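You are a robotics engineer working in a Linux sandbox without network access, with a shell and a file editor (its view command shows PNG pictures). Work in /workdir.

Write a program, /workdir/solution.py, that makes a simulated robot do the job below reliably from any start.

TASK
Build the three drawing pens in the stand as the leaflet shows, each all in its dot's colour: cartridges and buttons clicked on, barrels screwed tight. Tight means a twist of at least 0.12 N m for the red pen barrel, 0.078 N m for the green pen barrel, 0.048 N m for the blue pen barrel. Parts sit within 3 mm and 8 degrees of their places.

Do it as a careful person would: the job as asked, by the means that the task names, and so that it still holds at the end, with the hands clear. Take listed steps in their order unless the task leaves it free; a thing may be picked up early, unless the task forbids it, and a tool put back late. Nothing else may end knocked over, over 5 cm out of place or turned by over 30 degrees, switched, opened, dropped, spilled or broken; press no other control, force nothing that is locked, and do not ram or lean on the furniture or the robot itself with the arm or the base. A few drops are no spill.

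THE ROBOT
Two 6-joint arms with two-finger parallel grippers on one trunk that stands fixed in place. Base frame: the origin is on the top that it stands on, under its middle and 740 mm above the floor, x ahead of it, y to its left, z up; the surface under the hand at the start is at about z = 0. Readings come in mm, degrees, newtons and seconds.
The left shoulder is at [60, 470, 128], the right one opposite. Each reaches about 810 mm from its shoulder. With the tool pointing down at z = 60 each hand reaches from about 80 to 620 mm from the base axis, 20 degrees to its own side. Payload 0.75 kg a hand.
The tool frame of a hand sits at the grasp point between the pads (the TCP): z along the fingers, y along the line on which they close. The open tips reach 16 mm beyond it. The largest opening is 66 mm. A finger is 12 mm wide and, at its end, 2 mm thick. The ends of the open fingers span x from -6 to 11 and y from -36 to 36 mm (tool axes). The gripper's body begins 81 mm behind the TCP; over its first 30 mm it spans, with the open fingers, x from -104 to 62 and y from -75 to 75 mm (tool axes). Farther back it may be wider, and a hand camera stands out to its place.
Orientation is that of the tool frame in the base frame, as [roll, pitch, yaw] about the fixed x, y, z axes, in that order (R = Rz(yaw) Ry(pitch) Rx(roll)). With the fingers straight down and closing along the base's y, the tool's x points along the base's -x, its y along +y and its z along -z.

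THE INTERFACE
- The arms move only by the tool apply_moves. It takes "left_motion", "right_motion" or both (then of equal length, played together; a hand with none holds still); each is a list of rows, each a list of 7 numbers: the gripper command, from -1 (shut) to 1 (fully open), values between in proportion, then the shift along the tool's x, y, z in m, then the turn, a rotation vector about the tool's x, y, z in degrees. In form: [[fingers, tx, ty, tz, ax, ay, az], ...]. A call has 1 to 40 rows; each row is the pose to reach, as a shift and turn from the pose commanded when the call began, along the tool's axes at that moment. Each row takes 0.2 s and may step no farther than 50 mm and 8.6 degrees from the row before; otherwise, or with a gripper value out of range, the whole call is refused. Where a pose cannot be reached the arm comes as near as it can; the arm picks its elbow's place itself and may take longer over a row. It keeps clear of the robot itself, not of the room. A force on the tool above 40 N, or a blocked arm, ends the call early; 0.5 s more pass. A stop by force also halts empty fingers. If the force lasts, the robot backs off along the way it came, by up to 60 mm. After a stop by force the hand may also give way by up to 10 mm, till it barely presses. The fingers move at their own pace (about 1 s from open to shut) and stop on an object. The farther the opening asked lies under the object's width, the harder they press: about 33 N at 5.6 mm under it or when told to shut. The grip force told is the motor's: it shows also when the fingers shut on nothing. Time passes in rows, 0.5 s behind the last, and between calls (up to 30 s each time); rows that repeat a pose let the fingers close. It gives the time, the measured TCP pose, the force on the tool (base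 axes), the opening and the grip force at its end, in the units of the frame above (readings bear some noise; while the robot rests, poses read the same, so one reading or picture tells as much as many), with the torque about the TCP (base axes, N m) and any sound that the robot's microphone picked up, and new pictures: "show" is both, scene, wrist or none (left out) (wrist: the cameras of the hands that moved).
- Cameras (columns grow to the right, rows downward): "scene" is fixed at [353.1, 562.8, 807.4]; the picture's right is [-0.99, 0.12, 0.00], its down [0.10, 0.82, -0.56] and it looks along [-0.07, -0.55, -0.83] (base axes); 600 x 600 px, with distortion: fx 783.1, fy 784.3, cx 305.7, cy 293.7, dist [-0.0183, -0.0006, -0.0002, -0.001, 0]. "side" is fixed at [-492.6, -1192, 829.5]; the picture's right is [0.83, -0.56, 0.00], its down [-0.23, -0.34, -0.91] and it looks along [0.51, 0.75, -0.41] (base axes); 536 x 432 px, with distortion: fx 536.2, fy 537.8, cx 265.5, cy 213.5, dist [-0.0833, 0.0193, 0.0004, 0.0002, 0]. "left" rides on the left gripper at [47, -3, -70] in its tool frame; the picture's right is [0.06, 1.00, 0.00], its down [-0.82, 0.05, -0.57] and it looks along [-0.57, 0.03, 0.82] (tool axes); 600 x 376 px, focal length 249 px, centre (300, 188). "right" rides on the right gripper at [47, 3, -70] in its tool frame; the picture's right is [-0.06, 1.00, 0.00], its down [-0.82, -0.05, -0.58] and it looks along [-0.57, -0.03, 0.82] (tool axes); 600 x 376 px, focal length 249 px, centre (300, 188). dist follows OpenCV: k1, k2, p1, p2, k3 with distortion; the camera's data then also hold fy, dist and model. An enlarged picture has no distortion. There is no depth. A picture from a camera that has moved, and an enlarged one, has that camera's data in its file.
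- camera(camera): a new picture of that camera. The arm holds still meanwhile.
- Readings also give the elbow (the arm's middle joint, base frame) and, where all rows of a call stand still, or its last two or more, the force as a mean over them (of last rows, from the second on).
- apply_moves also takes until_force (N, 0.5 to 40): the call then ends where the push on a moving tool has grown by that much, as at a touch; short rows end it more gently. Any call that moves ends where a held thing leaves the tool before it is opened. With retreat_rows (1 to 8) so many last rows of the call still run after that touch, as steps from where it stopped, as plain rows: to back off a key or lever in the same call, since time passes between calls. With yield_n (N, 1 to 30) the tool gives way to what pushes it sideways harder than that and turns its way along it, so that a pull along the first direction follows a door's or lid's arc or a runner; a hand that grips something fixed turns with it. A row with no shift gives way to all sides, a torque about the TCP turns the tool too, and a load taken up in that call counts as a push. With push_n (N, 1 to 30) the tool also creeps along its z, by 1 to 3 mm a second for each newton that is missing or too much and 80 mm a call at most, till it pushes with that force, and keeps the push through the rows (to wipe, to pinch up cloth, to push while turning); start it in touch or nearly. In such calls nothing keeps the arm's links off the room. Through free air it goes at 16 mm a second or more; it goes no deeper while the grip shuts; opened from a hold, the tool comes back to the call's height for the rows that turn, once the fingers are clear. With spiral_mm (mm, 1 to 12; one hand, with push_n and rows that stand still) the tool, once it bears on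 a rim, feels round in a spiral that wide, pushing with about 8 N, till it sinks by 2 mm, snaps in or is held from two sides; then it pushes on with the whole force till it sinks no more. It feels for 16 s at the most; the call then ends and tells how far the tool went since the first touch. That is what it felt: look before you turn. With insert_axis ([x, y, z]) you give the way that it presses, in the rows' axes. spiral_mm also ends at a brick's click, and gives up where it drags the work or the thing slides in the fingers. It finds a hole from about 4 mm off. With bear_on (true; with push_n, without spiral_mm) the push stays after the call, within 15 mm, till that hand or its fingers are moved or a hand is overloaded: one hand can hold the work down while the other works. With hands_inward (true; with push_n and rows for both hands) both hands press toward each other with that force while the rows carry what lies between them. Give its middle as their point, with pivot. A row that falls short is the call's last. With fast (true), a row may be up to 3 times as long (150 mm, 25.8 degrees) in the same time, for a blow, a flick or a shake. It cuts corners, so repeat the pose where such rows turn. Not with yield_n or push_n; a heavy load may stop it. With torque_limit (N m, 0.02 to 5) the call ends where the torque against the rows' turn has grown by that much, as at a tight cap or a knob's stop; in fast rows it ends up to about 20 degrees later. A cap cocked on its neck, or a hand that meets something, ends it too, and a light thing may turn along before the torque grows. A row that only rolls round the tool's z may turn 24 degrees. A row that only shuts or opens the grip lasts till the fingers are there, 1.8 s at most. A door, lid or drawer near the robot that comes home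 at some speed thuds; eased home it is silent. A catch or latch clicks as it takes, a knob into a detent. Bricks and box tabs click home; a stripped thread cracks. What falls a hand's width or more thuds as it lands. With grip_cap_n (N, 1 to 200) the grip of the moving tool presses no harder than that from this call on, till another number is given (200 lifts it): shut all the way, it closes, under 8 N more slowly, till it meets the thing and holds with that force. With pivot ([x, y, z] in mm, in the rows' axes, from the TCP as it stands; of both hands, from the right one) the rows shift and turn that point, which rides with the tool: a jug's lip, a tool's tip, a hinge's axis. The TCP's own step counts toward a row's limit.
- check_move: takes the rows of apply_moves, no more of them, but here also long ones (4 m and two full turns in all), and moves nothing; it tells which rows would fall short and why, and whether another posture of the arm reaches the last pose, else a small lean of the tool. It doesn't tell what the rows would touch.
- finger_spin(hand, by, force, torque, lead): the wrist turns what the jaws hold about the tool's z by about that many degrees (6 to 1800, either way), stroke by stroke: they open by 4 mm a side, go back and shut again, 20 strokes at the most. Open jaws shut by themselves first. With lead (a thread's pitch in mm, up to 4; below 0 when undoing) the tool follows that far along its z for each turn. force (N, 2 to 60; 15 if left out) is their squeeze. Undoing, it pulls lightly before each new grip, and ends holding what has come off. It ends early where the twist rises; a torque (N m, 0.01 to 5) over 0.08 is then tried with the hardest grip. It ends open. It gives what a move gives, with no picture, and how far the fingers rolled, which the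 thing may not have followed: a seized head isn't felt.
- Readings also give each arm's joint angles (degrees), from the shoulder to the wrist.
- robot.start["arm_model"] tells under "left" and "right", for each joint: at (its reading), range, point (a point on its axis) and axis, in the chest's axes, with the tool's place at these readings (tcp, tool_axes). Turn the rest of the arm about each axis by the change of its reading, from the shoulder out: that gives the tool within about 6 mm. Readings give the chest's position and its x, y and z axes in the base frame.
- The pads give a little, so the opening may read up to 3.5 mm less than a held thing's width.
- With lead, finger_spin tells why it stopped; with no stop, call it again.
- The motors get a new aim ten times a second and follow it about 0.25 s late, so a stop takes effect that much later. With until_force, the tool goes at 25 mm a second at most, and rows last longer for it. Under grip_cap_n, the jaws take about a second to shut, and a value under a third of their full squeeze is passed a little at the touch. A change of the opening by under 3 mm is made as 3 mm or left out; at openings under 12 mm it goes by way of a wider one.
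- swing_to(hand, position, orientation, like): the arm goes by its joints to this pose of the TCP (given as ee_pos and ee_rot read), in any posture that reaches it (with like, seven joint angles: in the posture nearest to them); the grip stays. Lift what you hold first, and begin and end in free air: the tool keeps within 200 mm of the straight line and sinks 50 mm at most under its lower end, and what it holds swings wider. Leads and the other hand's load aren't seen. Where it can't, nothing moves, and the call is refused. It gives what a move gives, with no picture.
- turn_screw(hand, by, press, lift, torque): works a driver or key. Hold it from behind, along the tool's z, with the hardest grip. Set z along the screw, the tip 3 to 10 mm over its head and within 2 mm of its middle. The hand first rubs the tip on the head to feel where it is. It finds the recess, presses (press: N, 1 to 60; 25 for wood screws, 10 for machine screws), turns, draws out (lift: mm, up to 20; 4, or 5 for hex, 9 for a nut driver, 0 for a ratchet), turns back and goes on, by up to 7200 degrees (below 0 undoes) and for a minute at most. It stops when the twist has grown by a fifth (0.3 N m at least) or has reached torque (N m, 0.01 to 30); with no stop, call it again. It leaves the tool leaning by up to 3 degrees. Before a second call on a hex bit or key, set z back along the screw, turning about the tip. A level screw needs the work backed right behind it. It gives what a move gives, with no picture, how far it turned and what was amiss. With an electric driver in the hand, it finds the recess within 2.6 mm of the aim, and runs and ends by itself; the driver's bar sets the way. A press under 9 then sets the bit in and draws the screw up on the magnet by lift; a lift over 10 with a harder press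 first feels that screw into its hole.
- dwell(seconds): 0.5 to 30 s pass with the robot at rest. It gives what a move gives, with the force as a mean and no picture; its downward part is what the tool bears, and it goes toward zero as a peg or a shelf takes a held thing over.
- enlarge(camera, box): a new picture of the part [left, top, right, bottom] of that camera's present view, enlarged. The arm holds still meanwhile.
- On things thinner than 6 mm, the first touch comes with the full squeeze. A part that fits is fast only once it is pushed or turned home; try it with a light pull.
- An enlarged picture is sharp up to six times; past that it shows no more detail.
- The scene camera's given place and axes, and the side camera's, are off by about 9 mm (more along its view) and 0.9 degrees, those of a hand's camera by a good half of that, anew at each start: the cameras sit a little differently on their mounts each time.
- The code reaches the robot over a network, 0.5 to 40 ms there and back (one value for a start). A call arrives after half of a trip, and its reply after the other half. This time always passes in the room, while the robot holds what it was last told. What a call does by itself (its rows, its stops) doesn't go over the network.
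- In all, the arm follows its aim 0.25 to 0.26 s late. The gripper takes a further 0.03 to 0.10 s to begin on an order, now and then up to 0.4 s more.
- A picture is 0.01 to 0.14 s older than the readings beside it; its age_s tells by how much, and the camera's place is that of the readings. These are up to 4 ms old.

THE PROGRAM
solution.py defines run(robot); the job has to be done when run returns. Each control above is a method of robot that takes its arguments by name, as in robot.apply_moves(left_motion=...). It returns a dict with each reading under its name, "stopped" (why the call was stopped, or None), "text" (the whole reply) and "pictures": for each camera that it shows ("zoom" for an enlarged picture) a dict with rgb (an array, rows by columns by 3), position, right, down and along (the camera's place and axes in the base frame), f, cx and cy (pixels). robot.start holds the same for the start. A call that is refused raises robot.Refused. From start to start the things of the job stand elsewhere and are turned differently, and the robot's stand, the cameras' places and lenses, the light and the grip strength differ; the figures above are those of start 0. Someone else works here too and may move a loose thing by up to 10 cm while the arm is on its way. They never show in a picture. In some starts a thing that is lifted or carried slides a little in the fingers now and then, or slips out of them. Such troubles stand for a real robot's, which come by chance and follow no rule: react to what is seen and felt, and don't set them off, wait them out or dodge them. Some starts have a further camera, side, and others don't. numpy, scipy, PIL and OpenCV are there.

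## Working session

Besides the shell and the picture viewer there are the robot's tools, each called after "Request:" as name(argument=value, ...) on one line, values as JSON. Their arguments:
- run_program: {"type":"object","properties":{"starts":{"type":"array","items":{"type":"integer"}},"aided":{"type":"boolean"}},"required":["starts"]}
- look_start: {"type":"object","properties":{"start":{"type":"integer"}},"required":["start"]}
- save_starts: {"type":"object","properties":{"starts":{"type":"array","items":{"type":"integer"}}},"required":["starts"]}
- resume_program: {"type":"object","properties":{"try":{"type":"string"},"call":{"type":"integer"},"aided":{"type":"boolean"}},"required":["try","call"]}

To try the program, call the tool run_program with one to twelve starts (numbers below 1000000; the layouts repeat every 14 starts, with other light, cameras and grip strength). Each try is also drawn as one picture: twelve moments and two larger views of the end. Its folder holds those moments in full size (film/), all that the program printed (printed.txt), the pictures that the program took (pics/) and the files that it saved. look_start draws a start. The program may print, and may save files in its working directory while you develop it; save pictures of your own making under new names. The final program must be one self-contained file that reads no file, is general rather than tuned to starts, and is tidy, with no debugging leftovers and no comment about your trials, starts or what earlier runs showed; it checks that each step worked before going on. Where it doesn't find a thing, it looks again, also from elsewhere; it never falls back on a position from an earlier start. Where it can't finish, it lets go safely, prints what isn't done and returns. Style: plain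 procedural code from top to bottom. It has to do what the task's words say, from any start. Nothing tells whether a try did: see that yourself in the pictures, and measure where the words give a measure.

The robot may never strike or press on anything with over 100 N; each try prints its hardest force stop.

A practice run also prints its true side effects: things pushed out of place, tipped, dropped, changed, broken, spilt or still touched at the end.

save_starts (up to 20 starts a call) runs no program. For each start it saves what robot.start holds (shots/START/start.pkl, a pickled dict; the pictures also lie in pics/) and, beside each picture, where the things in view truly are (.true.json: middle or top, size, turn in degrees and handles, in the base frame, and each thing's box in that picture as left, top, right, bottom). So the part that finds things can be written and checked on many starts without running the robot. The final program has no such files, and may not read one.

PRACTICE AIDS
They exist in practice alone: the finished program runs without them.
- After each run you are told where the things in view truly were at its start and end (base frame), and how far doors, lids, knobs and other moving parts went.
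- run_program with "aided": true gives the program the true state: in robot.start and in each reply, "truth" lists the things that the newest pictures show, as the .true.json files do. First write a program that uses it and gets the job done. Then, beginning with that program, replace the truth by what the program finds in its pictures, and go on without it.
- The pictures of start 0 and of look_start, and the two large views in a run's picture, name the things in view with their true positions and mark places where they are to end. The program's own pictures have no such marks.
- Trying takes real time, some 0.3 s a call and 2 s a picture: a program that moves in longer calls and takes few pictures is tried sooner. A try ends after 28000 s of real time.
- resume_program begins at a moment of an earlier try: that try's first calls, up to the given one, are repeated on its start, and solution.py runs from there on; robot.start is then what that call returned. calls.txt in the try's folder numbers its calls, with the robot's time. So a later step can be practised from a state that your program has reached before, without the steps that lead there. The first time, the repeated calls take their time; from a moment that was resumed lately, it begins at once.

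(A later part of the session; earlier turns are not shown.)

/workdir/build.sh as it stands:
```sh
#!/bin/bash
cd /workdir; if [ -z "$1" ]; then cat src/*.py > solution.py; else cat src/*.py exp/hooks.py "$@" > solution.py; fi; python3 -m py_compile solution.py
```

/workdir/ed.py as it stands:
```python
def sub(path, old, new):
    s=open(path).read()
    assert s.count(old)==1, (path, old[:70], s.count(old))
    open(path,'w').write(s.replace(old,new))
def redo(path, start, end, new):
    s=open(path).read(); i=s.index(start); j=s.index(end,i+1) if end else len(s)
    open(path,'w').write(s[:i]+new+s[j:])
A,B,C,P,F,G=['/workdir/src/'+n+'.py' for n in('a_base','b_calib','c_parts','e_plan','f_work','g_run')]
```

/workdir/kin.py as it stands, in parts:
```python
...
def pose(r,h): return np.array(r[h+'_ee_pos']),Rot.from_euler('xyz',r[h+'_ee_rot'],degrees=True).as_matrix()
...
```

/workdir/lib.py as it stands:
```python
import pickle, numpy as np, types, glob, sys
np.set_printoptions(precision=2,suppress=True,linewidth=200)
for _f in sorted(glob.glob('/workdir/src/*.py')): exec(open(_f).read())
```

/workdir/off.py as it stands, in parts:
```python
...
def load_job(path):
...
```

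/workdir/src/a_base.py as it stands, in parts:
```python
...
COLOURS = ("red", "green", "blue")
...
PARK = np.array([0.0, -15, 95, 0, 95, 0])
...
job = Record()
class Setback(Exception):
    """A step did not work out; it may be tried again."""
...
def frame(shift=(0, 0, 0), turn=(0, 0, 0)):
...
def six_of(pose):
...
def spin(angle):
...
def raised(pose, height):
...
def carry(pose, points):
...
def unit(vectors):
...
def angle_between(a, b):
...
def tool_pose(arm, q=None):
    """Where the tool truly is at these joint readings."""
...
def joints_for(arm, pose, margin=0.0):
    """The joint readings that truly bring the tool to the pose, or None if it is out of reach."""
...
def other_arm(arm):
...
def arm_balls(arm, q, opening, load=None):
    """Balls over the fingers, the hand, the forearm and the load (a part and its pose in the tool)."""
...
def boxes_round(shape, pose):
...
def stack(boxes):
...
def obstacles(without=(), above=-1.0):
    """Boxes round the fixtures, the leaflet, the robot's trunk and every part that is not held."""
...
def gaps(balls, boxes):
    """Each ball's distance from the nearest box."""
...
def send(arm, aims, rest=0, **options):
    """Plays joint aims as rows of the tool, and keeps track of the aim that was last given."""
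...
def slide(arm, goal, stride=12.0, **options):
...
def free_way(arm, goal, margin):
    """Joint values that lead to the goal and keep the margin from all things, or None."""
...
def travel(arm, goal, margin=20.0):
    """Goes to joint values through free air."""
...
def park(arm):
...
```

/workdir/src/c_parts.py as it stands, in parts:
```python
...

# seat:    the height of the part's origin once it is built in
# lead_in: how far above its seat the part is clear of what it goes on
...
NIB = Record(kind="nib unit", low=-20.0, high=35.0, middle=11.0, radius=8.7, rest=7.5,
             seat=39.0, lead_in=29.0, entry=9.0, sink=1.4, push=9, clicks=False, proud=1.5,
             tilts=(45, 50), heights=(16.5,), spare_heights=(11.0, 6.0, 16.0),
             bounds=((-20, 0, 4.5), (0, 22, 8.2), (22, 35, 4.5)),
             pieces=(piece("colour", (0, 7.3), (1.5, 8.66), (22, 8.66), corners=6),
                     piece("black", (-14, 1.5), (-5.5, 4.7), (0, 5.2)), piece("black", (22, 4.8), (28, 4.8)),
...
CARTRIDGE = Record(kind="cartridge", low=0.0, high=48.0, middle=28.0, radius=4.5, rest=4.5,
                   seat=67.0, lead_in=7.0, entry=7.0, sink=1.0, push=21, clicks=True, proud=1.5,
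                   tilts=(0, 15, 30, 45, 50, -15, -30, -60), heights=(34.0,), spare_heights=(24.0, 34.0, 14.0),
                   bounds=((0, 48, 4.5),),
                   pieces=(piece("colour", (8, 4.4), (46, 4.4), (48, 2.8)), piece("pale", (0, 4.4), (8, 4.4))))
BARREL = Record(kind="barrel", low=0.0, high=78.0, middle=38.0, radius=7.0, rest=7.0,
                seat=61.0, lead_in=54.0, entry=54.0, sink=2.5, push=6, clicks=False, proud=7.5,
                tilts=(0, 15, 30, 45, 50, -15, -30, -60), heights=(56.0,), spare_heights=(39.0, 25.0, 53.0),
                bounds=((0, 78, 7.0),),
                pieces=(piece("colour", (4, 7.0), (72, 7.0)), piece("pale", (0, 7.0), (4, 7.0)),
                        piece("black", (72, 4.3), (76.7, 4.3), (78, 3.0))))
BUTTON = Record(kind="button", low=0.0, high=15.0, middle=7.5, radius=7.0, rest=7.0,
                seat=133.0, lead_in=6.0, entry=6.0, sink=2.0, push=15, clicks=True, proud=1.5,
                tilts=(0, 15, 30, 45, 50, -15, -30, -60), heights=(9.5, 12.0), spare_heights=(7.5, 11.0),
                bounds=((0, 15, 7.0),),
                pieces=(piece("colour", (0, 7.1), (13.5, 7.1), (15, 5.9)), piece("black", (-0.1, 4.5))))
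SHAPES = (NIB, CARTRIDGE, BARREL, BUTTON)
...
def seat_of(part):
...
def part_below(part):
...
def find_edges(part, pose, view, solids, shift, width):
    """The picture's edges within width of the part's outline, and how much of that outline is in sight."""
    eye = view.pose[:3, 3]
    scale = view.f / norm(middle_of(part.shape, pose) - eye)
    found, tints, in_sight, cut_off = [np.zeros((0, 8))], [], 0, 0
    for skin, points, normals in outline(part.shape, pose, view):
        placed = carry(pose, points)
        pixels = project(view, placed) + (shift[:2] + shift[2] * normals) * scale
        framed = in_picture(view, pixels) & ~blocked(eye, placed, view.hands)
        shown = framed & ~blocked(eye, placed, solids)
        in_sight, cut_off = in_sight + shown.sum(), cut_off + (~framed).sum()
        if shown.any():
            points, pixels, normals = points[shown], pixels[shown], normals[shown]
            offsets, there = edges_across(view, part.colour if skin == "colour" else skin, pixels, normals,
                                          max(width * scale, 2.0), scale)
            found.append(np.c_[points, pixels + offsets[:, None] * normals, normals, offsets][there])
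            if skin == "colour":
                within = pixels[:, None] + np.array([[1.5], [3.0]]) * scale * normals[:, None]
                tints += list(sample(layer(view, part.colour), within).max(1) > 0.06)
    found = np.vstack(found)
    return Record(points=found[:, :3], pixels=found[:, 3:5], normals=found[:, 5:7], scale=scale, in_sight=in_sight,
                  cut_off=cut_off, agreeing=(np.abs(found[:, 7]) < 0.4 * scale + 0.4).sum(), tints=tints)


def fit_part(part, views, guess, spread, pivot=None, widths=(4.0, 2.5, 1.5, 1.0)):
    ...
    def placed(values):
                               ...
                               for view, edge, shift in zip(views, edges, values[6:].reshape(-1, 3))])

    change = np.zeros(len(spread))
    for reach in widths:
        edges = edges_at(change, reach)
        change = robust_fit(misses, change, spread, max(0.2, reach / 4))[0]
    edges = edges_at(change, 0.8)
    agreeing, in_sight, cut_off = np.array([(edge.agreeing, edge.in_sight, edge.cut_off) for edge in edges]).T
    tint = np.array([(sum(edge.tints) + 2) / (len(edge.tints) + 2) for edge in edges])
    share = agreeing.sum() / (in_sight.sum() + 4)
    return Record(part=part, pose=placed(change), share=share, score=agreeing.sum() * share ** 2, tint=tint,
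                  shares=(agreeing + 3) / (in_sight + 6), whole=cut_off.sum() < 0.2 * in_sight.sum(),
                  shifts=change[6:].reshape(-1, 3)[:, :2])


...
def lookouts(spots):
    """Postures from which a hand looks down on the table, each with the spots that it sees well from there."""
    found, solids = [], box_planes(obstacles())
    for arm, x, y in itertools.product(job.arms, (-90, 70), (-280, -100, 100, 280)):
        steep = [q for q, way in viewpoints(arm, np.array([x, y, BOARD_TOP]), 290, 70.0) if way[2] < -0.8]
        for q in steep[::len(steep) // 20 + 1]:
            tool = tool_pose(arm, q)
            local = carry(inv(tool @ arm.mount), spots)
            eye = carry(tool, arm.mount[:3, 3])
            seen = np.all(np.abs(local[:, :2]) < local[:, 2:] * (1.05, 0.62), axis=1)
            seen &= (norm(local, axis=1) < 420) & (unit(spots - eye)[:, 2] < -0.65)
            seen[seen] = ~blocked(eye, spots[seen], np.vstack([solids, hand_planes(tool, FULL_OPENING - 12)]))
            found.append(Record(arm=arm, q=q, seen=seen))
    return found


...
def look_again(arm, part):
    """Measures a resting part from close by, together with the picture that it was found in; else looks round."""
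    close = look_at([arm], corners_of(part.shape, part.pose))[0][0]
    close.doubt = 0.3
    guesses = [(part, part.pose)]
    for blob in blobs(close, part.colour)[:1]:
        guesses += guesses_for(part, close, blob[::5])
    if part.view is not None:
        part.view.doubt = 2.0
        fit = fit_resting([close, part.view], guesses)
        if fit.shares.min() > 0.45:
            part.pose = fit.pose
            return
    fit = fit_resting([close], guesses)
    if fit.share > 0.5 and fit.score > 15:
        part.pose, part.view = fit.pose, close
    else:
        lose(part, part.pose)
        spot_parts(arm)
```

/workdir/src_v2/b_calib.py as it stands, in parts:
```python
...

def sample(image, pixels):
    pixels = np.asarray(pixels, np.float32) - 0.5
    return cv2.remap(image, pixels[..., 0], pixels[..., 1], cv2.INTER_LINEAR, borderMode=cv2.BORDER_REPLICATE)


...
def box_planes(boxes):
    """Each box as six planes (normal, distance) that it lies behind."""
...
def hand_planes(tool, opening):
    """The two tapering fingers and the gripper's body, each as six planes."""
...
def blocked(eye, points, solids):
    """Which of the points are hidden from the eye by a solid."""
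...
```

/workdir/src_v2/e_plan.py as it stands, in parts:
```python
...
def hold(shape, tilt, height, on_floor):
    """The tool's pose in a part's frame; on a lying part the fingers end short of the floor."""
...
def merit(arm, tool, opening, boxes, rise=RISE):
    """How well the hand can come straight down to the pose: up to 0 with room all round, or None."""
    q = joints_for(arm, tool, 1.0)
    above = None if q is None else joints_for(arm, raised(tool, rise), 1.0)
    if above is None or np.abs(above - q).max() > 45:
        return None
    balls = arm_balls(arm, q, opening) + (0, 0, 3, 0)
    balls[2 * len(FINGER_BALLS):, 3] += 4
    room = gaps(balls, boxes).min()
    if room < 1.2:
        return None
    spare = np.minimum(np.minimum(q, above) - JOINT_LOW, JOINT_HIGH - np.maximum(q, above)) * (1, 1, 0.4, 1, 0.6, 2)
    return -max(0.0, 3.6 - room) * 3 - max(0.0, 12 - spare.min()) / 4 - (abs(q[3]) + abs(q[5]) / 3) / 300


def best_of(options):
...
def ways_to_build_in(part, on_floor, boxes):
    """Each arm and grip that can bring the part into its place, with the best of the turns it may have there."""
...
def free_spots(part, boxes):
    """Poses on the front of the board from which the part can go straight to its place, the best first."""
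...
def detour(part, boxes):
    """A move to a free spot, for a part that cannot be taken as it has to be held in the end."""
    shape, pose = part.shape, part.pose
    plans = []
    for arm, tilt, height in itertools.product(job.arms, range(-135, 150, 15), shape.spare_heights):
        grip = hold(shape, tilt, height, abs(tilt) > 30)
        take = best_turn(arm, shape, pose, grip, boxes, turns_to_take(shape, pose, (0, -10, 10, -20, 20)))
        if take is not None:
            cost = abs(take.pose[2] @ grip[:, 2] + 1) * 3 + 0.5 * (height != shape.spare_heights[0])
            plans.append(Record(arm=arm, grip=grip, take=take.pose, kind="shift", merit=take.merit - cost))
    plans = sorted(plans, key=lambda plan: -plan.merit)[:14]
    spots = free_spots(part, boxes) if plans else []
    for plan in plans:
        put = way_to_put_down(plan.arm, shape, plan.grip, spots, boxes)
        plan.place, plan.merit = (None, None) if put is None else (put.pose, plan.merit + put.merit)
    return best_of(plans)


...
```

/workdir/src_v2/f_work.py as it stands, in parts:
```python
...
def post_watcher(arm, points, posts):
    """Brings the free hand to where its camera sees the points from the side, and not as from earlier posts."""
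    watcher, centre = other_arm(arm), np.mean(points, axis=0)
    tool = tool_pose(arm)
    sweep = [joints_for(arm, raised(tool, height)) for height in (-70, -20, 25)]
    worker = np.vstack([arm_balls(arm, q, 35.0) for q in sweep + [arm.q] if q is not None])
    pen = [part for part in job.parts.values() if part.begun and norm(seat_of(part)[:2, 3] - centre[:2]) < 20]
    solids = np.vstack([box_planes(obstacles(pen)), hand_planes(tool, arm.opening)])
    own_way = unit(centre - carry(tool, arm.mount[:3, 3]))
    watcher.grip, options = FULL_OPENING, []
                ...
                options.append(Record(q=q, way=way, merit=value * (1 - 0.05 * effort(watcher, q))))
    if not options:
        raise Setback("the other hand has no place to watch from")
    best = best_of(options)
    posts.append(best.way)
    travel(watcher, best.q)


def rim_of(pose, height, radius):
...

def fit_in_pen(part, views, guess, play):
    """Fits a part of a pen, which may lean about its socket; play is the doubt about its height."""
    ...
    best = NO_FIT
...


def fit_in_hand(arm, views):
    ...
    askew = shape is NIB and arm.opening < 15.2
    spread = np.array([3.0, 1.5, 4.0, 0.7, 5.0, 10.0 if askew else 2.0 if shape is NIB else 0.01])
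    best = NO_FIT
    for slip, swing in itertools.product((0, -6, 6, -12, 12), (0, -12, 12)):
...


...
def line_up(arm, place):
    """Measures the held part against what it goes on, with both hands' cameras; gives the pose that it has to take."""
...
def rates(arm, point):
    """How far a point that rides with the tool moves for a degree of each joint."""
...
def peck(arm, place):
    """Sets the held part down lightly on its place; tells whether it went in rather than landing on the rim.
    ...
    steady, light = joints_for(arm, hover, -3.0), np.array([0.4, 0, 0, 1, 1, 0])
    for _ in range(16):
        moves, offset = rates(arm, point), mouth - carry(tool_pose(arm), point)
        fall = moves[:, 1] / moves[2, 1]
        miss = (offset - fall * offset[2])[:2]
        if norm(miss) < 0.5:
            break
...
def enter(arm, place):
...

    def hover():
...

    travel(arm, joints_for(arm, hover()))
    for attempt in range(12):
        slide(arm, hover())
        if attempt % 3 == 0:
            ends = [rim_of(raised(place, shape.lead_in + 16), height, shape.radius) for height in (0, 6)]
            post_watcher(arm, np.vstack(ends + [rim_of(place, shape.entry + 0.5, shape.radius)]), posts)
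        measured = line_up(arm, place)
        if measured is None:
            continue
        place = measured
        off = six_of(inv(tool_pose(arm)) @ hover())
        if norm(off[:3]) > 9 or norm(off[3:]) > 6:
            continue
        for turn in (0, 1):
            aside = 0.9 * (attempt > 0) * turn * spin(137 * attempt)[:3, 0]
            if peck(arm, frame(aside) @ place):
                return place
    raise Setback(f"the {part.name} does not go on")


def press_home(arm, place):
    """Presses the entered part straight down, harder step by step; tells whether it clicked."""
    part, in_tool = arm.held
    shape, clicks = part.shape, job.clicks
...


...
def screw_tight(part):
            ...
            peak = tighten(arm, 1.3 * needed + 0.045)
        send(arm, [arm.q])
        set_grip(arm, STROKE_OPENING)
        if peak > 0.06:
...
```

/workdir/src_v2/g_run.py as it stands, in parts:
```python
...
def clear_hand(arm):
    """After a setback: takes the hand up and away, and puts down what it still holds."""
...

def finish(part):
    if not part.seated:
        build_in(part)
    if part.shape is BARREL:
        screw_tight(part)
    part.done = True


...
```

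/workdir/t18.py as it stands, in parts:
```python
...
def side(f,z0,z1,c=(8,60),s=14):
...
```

```bash
cd /workdir && python3 - <<'E'
exec(open('/workdir/ed.py').read())
sub(C,'''    tint = np.array([(sum(edge.tints) + 2) / (len(edge.tints) + 2) for edge in edges])
    share = agreeing.sum() / (in_sight.sum() + 4)
    return Record(part=part, pose=placed(change), share=share, score=agreeing.sum() * share ** 2, tint=tint,
''','''    coloured = min(2 * np.mean(sum((edge.tints for edge in edges), [True])), 1.0)
    share = agreeing.sum() / (in_sight.sum() + 4)
    return Record(part=part, pose=placed(change), share=share, score=agreeing.sum() * coloured * share ** 2,
''')
sub(C,'''        if fit.shares.min() > 0.45:
''','''        if fit.shares.min() > 0.45 and fit.score > 15:
''')
sub(C,'''    """The picture's edges within width of the part's outline, and how much of that outline is in sight."""
''','''    """The picture's edges within width of the part's outline, how much of that is in sight, and where it is coloured."""
''')
s=open(C).read().replace("tilts=(0, 15, 30, 45, 50, -15, -30, -60)","tilts=ANY_TILT")
s=s.replace("# seat:    the height","ANY_TILT = (0, 15, 30, 45, 50, -15, -30, -60)\n\n# seat:    the height")
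open(C,'w').write(s)
# mishaps
sub(P,'''    return -max(0.0, 3.6 - room) * 3 - max(0.0, 12 - spare.min()) / 4 - (abs(q[3]) + abs(q[5]) / 3) / 300
''','''    cost = max(0.0, 3.6 - room) * 3 + max(0.0, 12 - spare.min()) / 4 + (abs(q[3]) + abs(q[5]) / 3) / 300
    return -cost - 1.5 * sum(np.abs(above - mishap).max() < 15 for mishap in arm.mishaps)
''')
# watcher
sub(F,'''    if not options:
        raise Setback("the other hand has no place to watch from")
    best = best_of(options)
    posts.append(best.way)
    travel(watcher, best.q)
''','''    for option in sorted(options, key=lambda option: -option.merit)[:12]:
        if free_way(watcher, option.q, 20.0) is not None:
            posts.append(option.way)
            travel(watcher, option.q)
            return
    raise Setback("the other hand has no place to watch from")
''')
sub(F,'''    for _ in range(16):
        moves, offset = rates(arm, point), mouth - carry(tool_pose(arm), point)
''','''    for tolerance in np.linspace(0.45, 1.2, 20):
        moves, offset = rates(arm, point), mouth - carry(tool_pose(arm), point)
''')
sub(F,'if norm(miss) < 0.5:','if norm(miss) < tolerance:')
sub(F,'''    spread = np.array([3.0, 1.5, 4.0, 0.7, 5.0, 10.0 if askew else 2.0 if shape is NIB else 0.01])
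''','''    spread = np.array([3.0, 1.5, 4.0, 0.7, 2.0 if shape is BUTTON else 5.0,
                       10.0 if askew else 2.0 if shape is NIB else 0.01])
''')
E
cat > t32.py <<'E'
exec(open('/workdir/off.py').read())
# visibility of the mouth from the own camera by tilt and offset
load_job('runs/030_start0/state_0472.pkl')
for shape,bel in ((CARTRIDGE,NIB),(BARREL,CARTRIDGE),(BUTTON,BARREL)):
  for on_floor in (False,):
    print(shape.kind)
    part=job.parts['green',shape.kind]; below=job.parts['green',bel.kind]; arm=job.arms[0]
    for tilt in (-60,-30,-15,0,10,15,18,30,42,45,50):
        grip=hold(shape,tilt,shape.heights[0],on_floor); place=seat_of(part); out=[]
        for off in (-24,-16,-8,0,8,16,24):
            P=raised(place,shape.lead_in+16)@frame((off,0,0)); tool=P@grip
            eye=carry(tool,arm.mount[:3,3])
            solids=np.vstack([box_planes(stack(boxes_round(shape,P))),hand_planes(tool,2*shape.radius)])
            rim=np.vstack([rim_of(seat_of(below),bel.high-h,4.5) for h in (0,6)])
            loc=carry(inv(tool@arm.mount),rim); infr=np.all(np.abs(loc[:,:2])<loc[:,2:]*(1.15,.72),axis=1)
            out.append((infr&~blocked(eye,rim,solids)).mean())
        own=np.vstack([rim_of(P,h,shape.radius+.5) for h in (0,)])
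        vis=(~blocked(eye,own,hand_planes(tool,2*shape.radius))).mean()
        print(tilt,np.round(out,2),'eye rel',np.round(carry(inv(P),eye)),'own end %.2f'%vis)
E
python3 t32.py
```

```text
cartridge
-60 [0.83 0.58 0.21 0.   0.   0.   0.  ] eye rel [-82.  -0.  38.] own end 1.00
-30 [0.   0.12 0.79 1.   0.96 0.29 0.  ] eye rel [-69.  -0.  79.] own end 1.00
-15 [0.   0.   0.25 0.96 1.   1.   0.67] eye rel [-55.  -0.  95.] own end 1.00
0 [0.   0.   0.   0.58 1.   1.   1.  ] eye rel [-37.  -0. 107.] own end 1.00
10 [0.   0.   0.   0.42 1.   1.   1.  ] eye rel [-24.  -0. 112.] own end 1.00
15 [0.33 0.   0.   0.33 1.   1.   1.  ] eye rel [-17.  -0. 114.] own end 1.00
18 [0.67 0.   0.   0.25 1.   1.   1.  ] eye rel [-13.  -0. 115.] own end 1.00
30 [1.   1.   0.75 0.   0.   0.75 1.  ] eye rel [  4.  -0. 116.] own end 1.00
42 [1.   1.   1.   0.42 0.   0.   0.  ] eye rel [ 21.  -0. 113.] own end 1.00
45 [1.   1.   1.   0.42 0.   0.   0.  ] eye rel [ 25.  -0. 112.] own end 1.00
50 [1.  1.  1.  0.5 0.  0.  0. ] eye rel [ 32.  -0. 109.] own end 1.00
barrel
-60 [0. 0. 0. 0. 0. 0. 0.] eye rel [-82.  -0.  60.] own end 1.00
-30 [0.   0.   0.21 0.5  0.   0.   0.  ] eye rel [-69.  -0. 101.] own end 1.00
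-15 [0.   0.   0.   0.5  1.   0.88 0.12] eye rel [-55.  -0. 117.] own end 1.00
0 [0.   0.   0.   0.33 1.   1.   1.  ] eye rel [-37.  -0. 129.] own end 1.00
10 [0.   0.   0.   0.04 0.75 1.   1.  ] eye rel [-24.  -0. 134.] own end 1.00
15 [0.   0.   0.   0.   0.67 1.   1.  ] eye rel [-17.  -0. 136.] own end 1.00
18 [0.   0.   0.   0.   0.58 1.   1.  ] eye rel [-13.  -0. 137.] own end 1.00
30 [1.   0.96 0.25 0.   0.   0.   0.42] eye rel [  4.  -0. 138.] own end 1.00
42 [1.   1.   0.75 0.   0.   0.   0.  ] eye rel [ 21.  -0. 135.] own end 1.00
45 [1.   1.   0.83 0.04 0.   0.   0.  ] eye rel [ 25.  -0. 134.] own end 1.00
50 [1.   1.   0.96 0.17 0.   0.   0.  ] eye rel [ 32.  -0. 131.] own end 1.00
button
-60 [1.   1.   1.   1.   1.   1.   0.67] eye rel [-82.  -0.  14.] own end 1.00
-30 [0.   0.29 0.88 1.   1.   1.   0.83] eye rel [-69.  -0.  54.] own end 0.83
-15 [0.   0.   0.25 0.88 1.   1.   1.  ] eye rel [-55.  -0.  70.] own end 0.83
0 [0.12 0.   0.   0.5  1.   1.   1.  ] eye rel [-37.  -0.  82.] own end 0.83
10 [0.67 0.04 0.   0.17 0.96 1.   1.  ] eye rel [-24.  -0.  88.] own end 0.83
15 [1.   0.33 0.   0.   0.75 1.   1.  ] eye rel [-17.  -0.  90.] own end 0.83
18 [1.   0.5  0.   0.   0.67 1.   1.  ] eye rel [-13.  -0.  90.] own end 0.83
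30 [1.   1.   0.42 0.   0.17 0.83 1.  ] eye rel [ 4. -0. 91.] own end 0.83
42 [1.   1.   0.88 0.17 0.   0.12 0.88] eye rel [21. -0. 89.] own end 0.83
45 [1.   1.   0.96 0.25 0.   0.   0.67] eye rel [25. -0. 87.] own end 0.83
50 [1.   1.   1.   0.33 0.   0.   0.33] eye rel [32. -0. 85.] own end 0.83
```

```bash
cd /workdir && python3 - <<'E'
exec(open('/workdir/ed.py').read())
sub(B,'''def sample(image''','''def in_field(camera, points):
    """Which of the points lie well within the picture of a hand's camera at that pose."""
    local = carry(inv(camera), points)
    return np.all(np.abs(local[:, :2]) < local[:, 2:] * (1.05, 0.62), axis=1)


def sample(image''')
sub(C,'''            local = carry(inv(tool @ arm.mount), spots)
            eye = carry(tool, arm.mount[:3, 3])
            seen = np.all(np.abs(local[:, :2]) < local[:, 2:] * (1.05, 0.62), axis=1)
            seen &= (norm(local, axis=1) < 420) & (unit(spots - eye)[:, 2] < -0.65)
''','''            eye = carry(tool, arm.mount[:3, 3])
            seen = in_field(tool @ arm.mount, spots) & (norm(spots - eye, axis=1) < 420)
            seen &= unit(spots - eye)[:, 2] < -0.65
''')
sub(F,'''def fit_in_pen(''','''def step_aside(arm, tool, rim):
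    """The shift from the tool's pose that lets the hand's own camera see the rim past the held part."""
    part, in_tool = arm.held
    across, boxes = unit(np.cross(tool[:3, 1], (0, 0, 1))), obstacles()
    options = [Record(shift=np.eye(4), merit=0.0)]
    for offset in (0, 8, -8, 16, -16) if part_below(part) else ():
        moved = frame(offset * across) @ tool
        q, camera = joints_for(arm, moved), moved @ arm.mount
        if q is not None and gaps(arm_balls(arm, q, arm.opening, arm.held), boxes).min() > 4:
            solids = np.vstack([box_planes(stack(boxes_round(part.shape, moved @ in_tool))),
                                hand_planes(moved, arm.opening)])
            seen = in_field(camera, rim) & ~blocked(camera[:3, 3], rim, solids)
            options.append(Record(shift=frame(offset * across), merit=seen.mean() - abs(offset) / 60))
    return best_of(options).shift


def fit_in_pen(''')
redo(F,'''    travel(arm, joints_for(arm, hover()))''','''def press_home''','''    travel(arm, joints_for(arm, hover()))
    for attempt in range(12):
        mouth = np.vstack([rim_of(place, shape.entry + height, 4.8) for height in (0.5, -5 * (shape is not NIB))])
        aside = step_aside(arm, hover(), mouth)
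        slide(arm, hover())
        slide(arm, aside @ hover())
        if attempt % 3 == 0:
            end = [rim_of(aside @ hover() @ arm.held[1], height, shape.radius) for height in (0, 6)]
            post_watcher(arm, np.vstack(end + [mouth]), posts)
        measured = line_up(arm, place)
        if measured is None:
            continue
        place = measured
        off = six_of(inv(tool_pose(arm)) @ aside @ hover())
        if norm(off[:3]) > 9 or norm(off[3:]) > 6:
            continue
        for offset in (0.0, 0.9 * (attempt > 0)):
            if peck(arm, frame(offset * spin(137 * attempt)[:3, 0]) @ place):
                return place
    raise Setback(f"the {part.name} does not go on")


''')
sub(G,'''    send(arm, [arm.q])
''','''    arm.mishaps.append(arm.q.copy())
    send(arm, [arm.q])
''')
sub(G,'''        spots = free_spots(part, boxes)
        spots += [Record(pose=raised(spot.pose, 4), merit=spot.merit - 8) for spot in spots]
''','''        spots = [Record(pose=raised(spot.pose, height), merit=spot.merit - 2 * height)
                 for height, spot in itertools.product((0, 4, 10), free_spots(part, boxes))]
''')
sub(G,'''def finish(part):
''','''def finish(part):
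    for arm in job.arms:
        if arm.held is not None:
            clear_hand(arm)
''')
E
cat > t33.py <<'E'
exec(open('/workdir/off.py').read())
import sys
def follow(arm,path,*a,**k):
    global LAST; LAST=np.array(path); arm.q=np.array(path[-1])
for s in (1,5,7):
  f=sorted(glob.glob(f'runs/030_start{s}/state_*.pkl'))[10]
  load_job(f); job.robot=None
  print(f)
  for c in COLOURS:
    for shape in SHAPES:
      for p in job.parts.values():
          p.pose=seat_of(p) if p.shape.seat<=shape.seat and not (p.shape is shape and p.colour==c) else None; p.begun=p.pose is not None
      part=job.parts[c,shape.kind]
      ways=sorted(ways_to_build_in(part,False,obstacles()),key=lambda w:-w.merit)
      out=[]
      for w in ways[:8:2]:
        arm=w.arm; o=other_arm(arm); o.q=PARK.copy(); o.held=None; o.opening=o.grip=66; arm.opening=2*shape.radius; arm.grip=0
        arm.held=(part,inv(w.grip)); hov=raised(w.place,shape.lead_in+16)@w.grip
        arm.q=joints_for(arm,hov)
        mouth=np.vstack([rim_of(w.place, shape.entry + height, 4.8) for height in (0.5, -5 * (shape is not NIB))])
        aside=step_aside(arm,hov,mouth); arm.q=joints_for(arm,aside@hov)
        end = [rim_of(aside @ hov @ arm.held[1], height, shape.radius) for height in (0, 6)]
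        posts=[]; t=time.process_time(); r=''
        try:
            for k in range(3): post_watcher(arm,np.vstack(end+[mouth]),posts); r+='%d,'%len(LAST)
            park(o); r+='%d'%len(LAST)
        except Setback as e: r+=str(e)
        out.append('%s%.0f a%.0f [%s] %.0fs'%(arm.side[0],angle_between(-w.grip[:3,2],np.array([0,0,1.])),norm(aside[:3,3]),r,time.process_time()-t)); arm.held=None
      print(part.name,out,flush=True)
E
time python3 t33.py
```

```text
runs/030_start1/state_0851.pklTraceback (most recent call last):
  File "/workdir/t33.py", line 14, in <module>
    ways=sorted(ways_to_build_in(part,False,obstacles()),key=lambda w:-w.merit)
                ~~~~~~~~~~~~~~~~^^^^^^^^^^^^^^^^^^^^^^^^
  File "<string>", line 75, in ways_to_build_in
  File "<string>", line 56, in best_turn
  File "<string>", line 43, in merit
AttributeError: 'types.SimpleNamespace' object has no attribute 'mishaps'

real	0m0.552s
user	0m0.638s
sys	0m0.083s
```

```bash
cd /workdir && sed -i 's/  load_job(f); job.robot=None/  load_job(f); job.robot=None\n  for a in job.arms: a.mishaps=[]/' t33.py && time python3 t33.py
```

```text
runs/030_start1/state_0851.pkl
red nib unit ['l50 a0 [25,22,9,35] 2s', 'l45 a0 [25,22,9,35] 1s']
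red cartridge ['l0 a0 [18,18,14,22] 1s', 'l30 a0 [18,26,13,35] 1s', 'l45 a0 [18,26,13,35] 1s', 'r45 a0 [20,19,28,36] 3s']
red barrel ['l0 a8 [18,19,14,22] 1s', 'l30 a16 [22,14,17,18] 1s', 'l45 a16 [22,15,11,43] 1s', 'r45 a16 [18,19,27,38] 3s']
red button ['l0 a8 [18,11,20,19] 1s', 'l15 a16 [22,22,13,35] 1s', 'l30 a16 [45,23,22,42] 1s', 'l30 a16 [18,5,10,18] 1s']
green nib unit ['l50 a0 [30,27,26,30] 2s', 'r50 a0 [24,21,11,17] 3s']
green cartridge ['l0 a0 [49,36,21,34] 2s', 'r15 a0 [24,22,30,32] 2s', 'r30 a0 [24,24,30,32] 2s', 'l15 a0 [30,39,17,34] 2s']
green barrel ['l0 a8 [29,55,34,16] 3s', 'l30 a16 [29,27,30,30] 2s', 'r15 a16 [22,41,23,18] 3s', 'l15 a8 [29,42,31,19] 2s']
green button ['l0 a8 [30,38,11,15] 2s', 'l15 a16 [15,32,30,19] 2s', 'l15 a16 [14,33,7,28] 2s', 'l30 a16 [29,32,28,28] 2s']
blue nib unit ['r50 a0 [46,28,11,17] 2s', 'r45 a0 [43,29,11,17] 3s']
blue cartridge ['r0 a0 [16,38,46,29] 2s', 'r30 a0 [46,39,31,33] 2s', 'l15 a0 [26,43,32,16] 3s', 'l15 a0 [19,22,32,33] 3s']
blue barrel ['r15 a16 [28,50,15,33] 2s', 'l15 a16 [19,22,11,24] 3s', 'l30 a16 [24,24,7,19] 3s', 'l45 a16 [24,24,8,15] 3s']
blue button ['r0 a8 [17,21,60,27] 2s', 'r15 a16 [45,26,34,29] 2s', 'l15 a16 [23,22,23,23] 3s', 'l30 a16 [23,21,22,24] 3s']
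runs/030_start5/state_0752.pkl
red nib unit ['l50 a0 [43,27,14,34] 1s', 'l45 a0 [43,27,14,34] 1s']
red cartridge ['l0 a0 [17,19,23,18] 1s', 'l30 a0 [17,27,12,33] 1s', 'l45 a0 [42,27,18,33] 1s', 'r45 a0 [20,19,27,37] 3s']
red barrel ['l0 a8 [16,18,14,21] 1s', 'l30 a16 [21,14,48,21] 1s', 'l45 a16 [21,15,11,43] 1s', 'r45 a16 [18,19,25,36] 3s']
red button ['l0 a8 [16,11,20,18] 1s', 'l15 a16 [43,23,15,34] 1s', 'l30 a16 [42,23,24,43] 1s', 'l30 a16 [17,5,10,17] 1s']
green nib unit ['l50 a0 [17,30,32,18] 2s', 'l45 a0 [17,30,37,16] 2s']
green cartridge ['l0 a0 [48,36,20,32] 2s', 'r15 a0 [23,22,43,32] 2s', 'r30 a0 [23,24,29,32] 2s', 'l15 a0 [31,40,17,32] 2s']
green barrel ['l0 a8 [48,37,21,32] 2s', 'l30 a16 [31,29,17,32] 2s', 'r15 a16 [22,40,23,16] 2s', 'r45 a16 [22,22,24,35] 2s']
green button ['l0 a8 [15,11,31,48] 2s', 'l15 a16 [17,38,54,29] 2s', 'l15 a16 [17,38,54,29] 2s', 'l30 a16 [29,29,30,29] 2s']
blue nib unit ['r50 a0 [28,25,25,28] 2s', 'r45 a0 [28,25,29,29] 2s']
blue cartridge ['r0 a0 [16,37,51,27] 2s', 'r30 a0 [45,34,32,28] 2s', 'l15 a0 [46,28,26,27] 2s', 'r45 a0 [45,30,25,16] 2s']
blue barrel ['r15 a16 [26,25,18,34] 2s', 'r0 a8 [49,53,26,18] 2s', 'l30 a16 [17,30,42,26] 2s', 'l45 a16 [25,26,24,36] 2s']
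blue button ['r0 a8 [49,43,29,18] 2s', 'r15 a16 [45,25,34,29] 2s', 'l15 a16 [24,24,33,49] 2s', 'l30 a16 [24,20,21,24] 2s']
runs/030_start7/state_0404.pkl
red nib unit ['l50 a0 [42,26,15,33] 1s', 'l45 a0 [42,26,15,33] 1s']
red cartridge ['l0 a0 [17,18,11,46] 1s', 'l30 a0 [42,28,18,33] 1s', 'r45 a0 [22,19,46,56] 3s', 'l50 a0 [42,28,18,33] 1s']
red barrel ['l0 a8 [20,14,15,52] 1s', 'l30 a16 [16,14,12,20] 1s', 'r45 a16 [20,19,38,48] 2s', 'l50 a16 [20,17,14,16] 1s']
red button ['l0 a8 [20,7,4,16] 1s', 'l15 a16 [20,7,5,17] 1s', 'l30 a16 [17,5,10,18] 1s', 'l45 a16 [17,7,4,16] 1s']
green nib unit ['l50 a0 [33,29,29,33] 2s', 'l45 a0 [33,29,52,33] 2s']
green cartridge ['l0 a0 [45,29,40,32] 1s', 'l30 a0 [33,34,14,16] 1s', 'r30 a0 [26,24,35,48] 2s', 'r45 a0 [26,24,35,47] 2s']
green barrel ['l15 a16 [32,48,36,14] 2s', 'r30 a16 [24,45,35,14] 2s', 'l45 a16 [33,33,34,33] 1s', 'l15 a0 [20,38,58,45] 2s']
green button ['l0 a8 [49,34,36,33] 1s', 'l0 a8 [17,29,48,35] 1s', 'l30 a16 [14,42,39,17] 1s', 'l30 a16 [33,37,34,31] 1s']
blue nib unit ['r50 a0 [31,28,29,31] 2s', 'l45 a0 [28,24,7,17] 2s']
blue cartridge ['r0 a0 [54,56,31,15] 2s', 'r30 a0 [41,38,31,46] 2s', 'l15 a0 [17,27,39,46] 2s', 'r50 a0 [41,25,29,30] 2s']
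blue barrel ['r15 a16 [29,38,34,15] 2s', 'r30 a16 [30,30,36,49] 2s', 'r45 a16 [30,11,32,13] 2s', 'r15 a8 [29,58,30,15] 2s']
blue button ['r15 a16 [41,25,13,30] 1s', 'l15 a16 [17,24,54,46] 2s', 'l30 a16 [25,24,10,18] 2s', 'l30 a16 [25,22,30,46] 2s']
real	3m55.466s
user	3m46.685s
sys	0m8.294s
```

```bash
cd /workdir && ./build.sh exp/full.py
```

```text
(no output)
```

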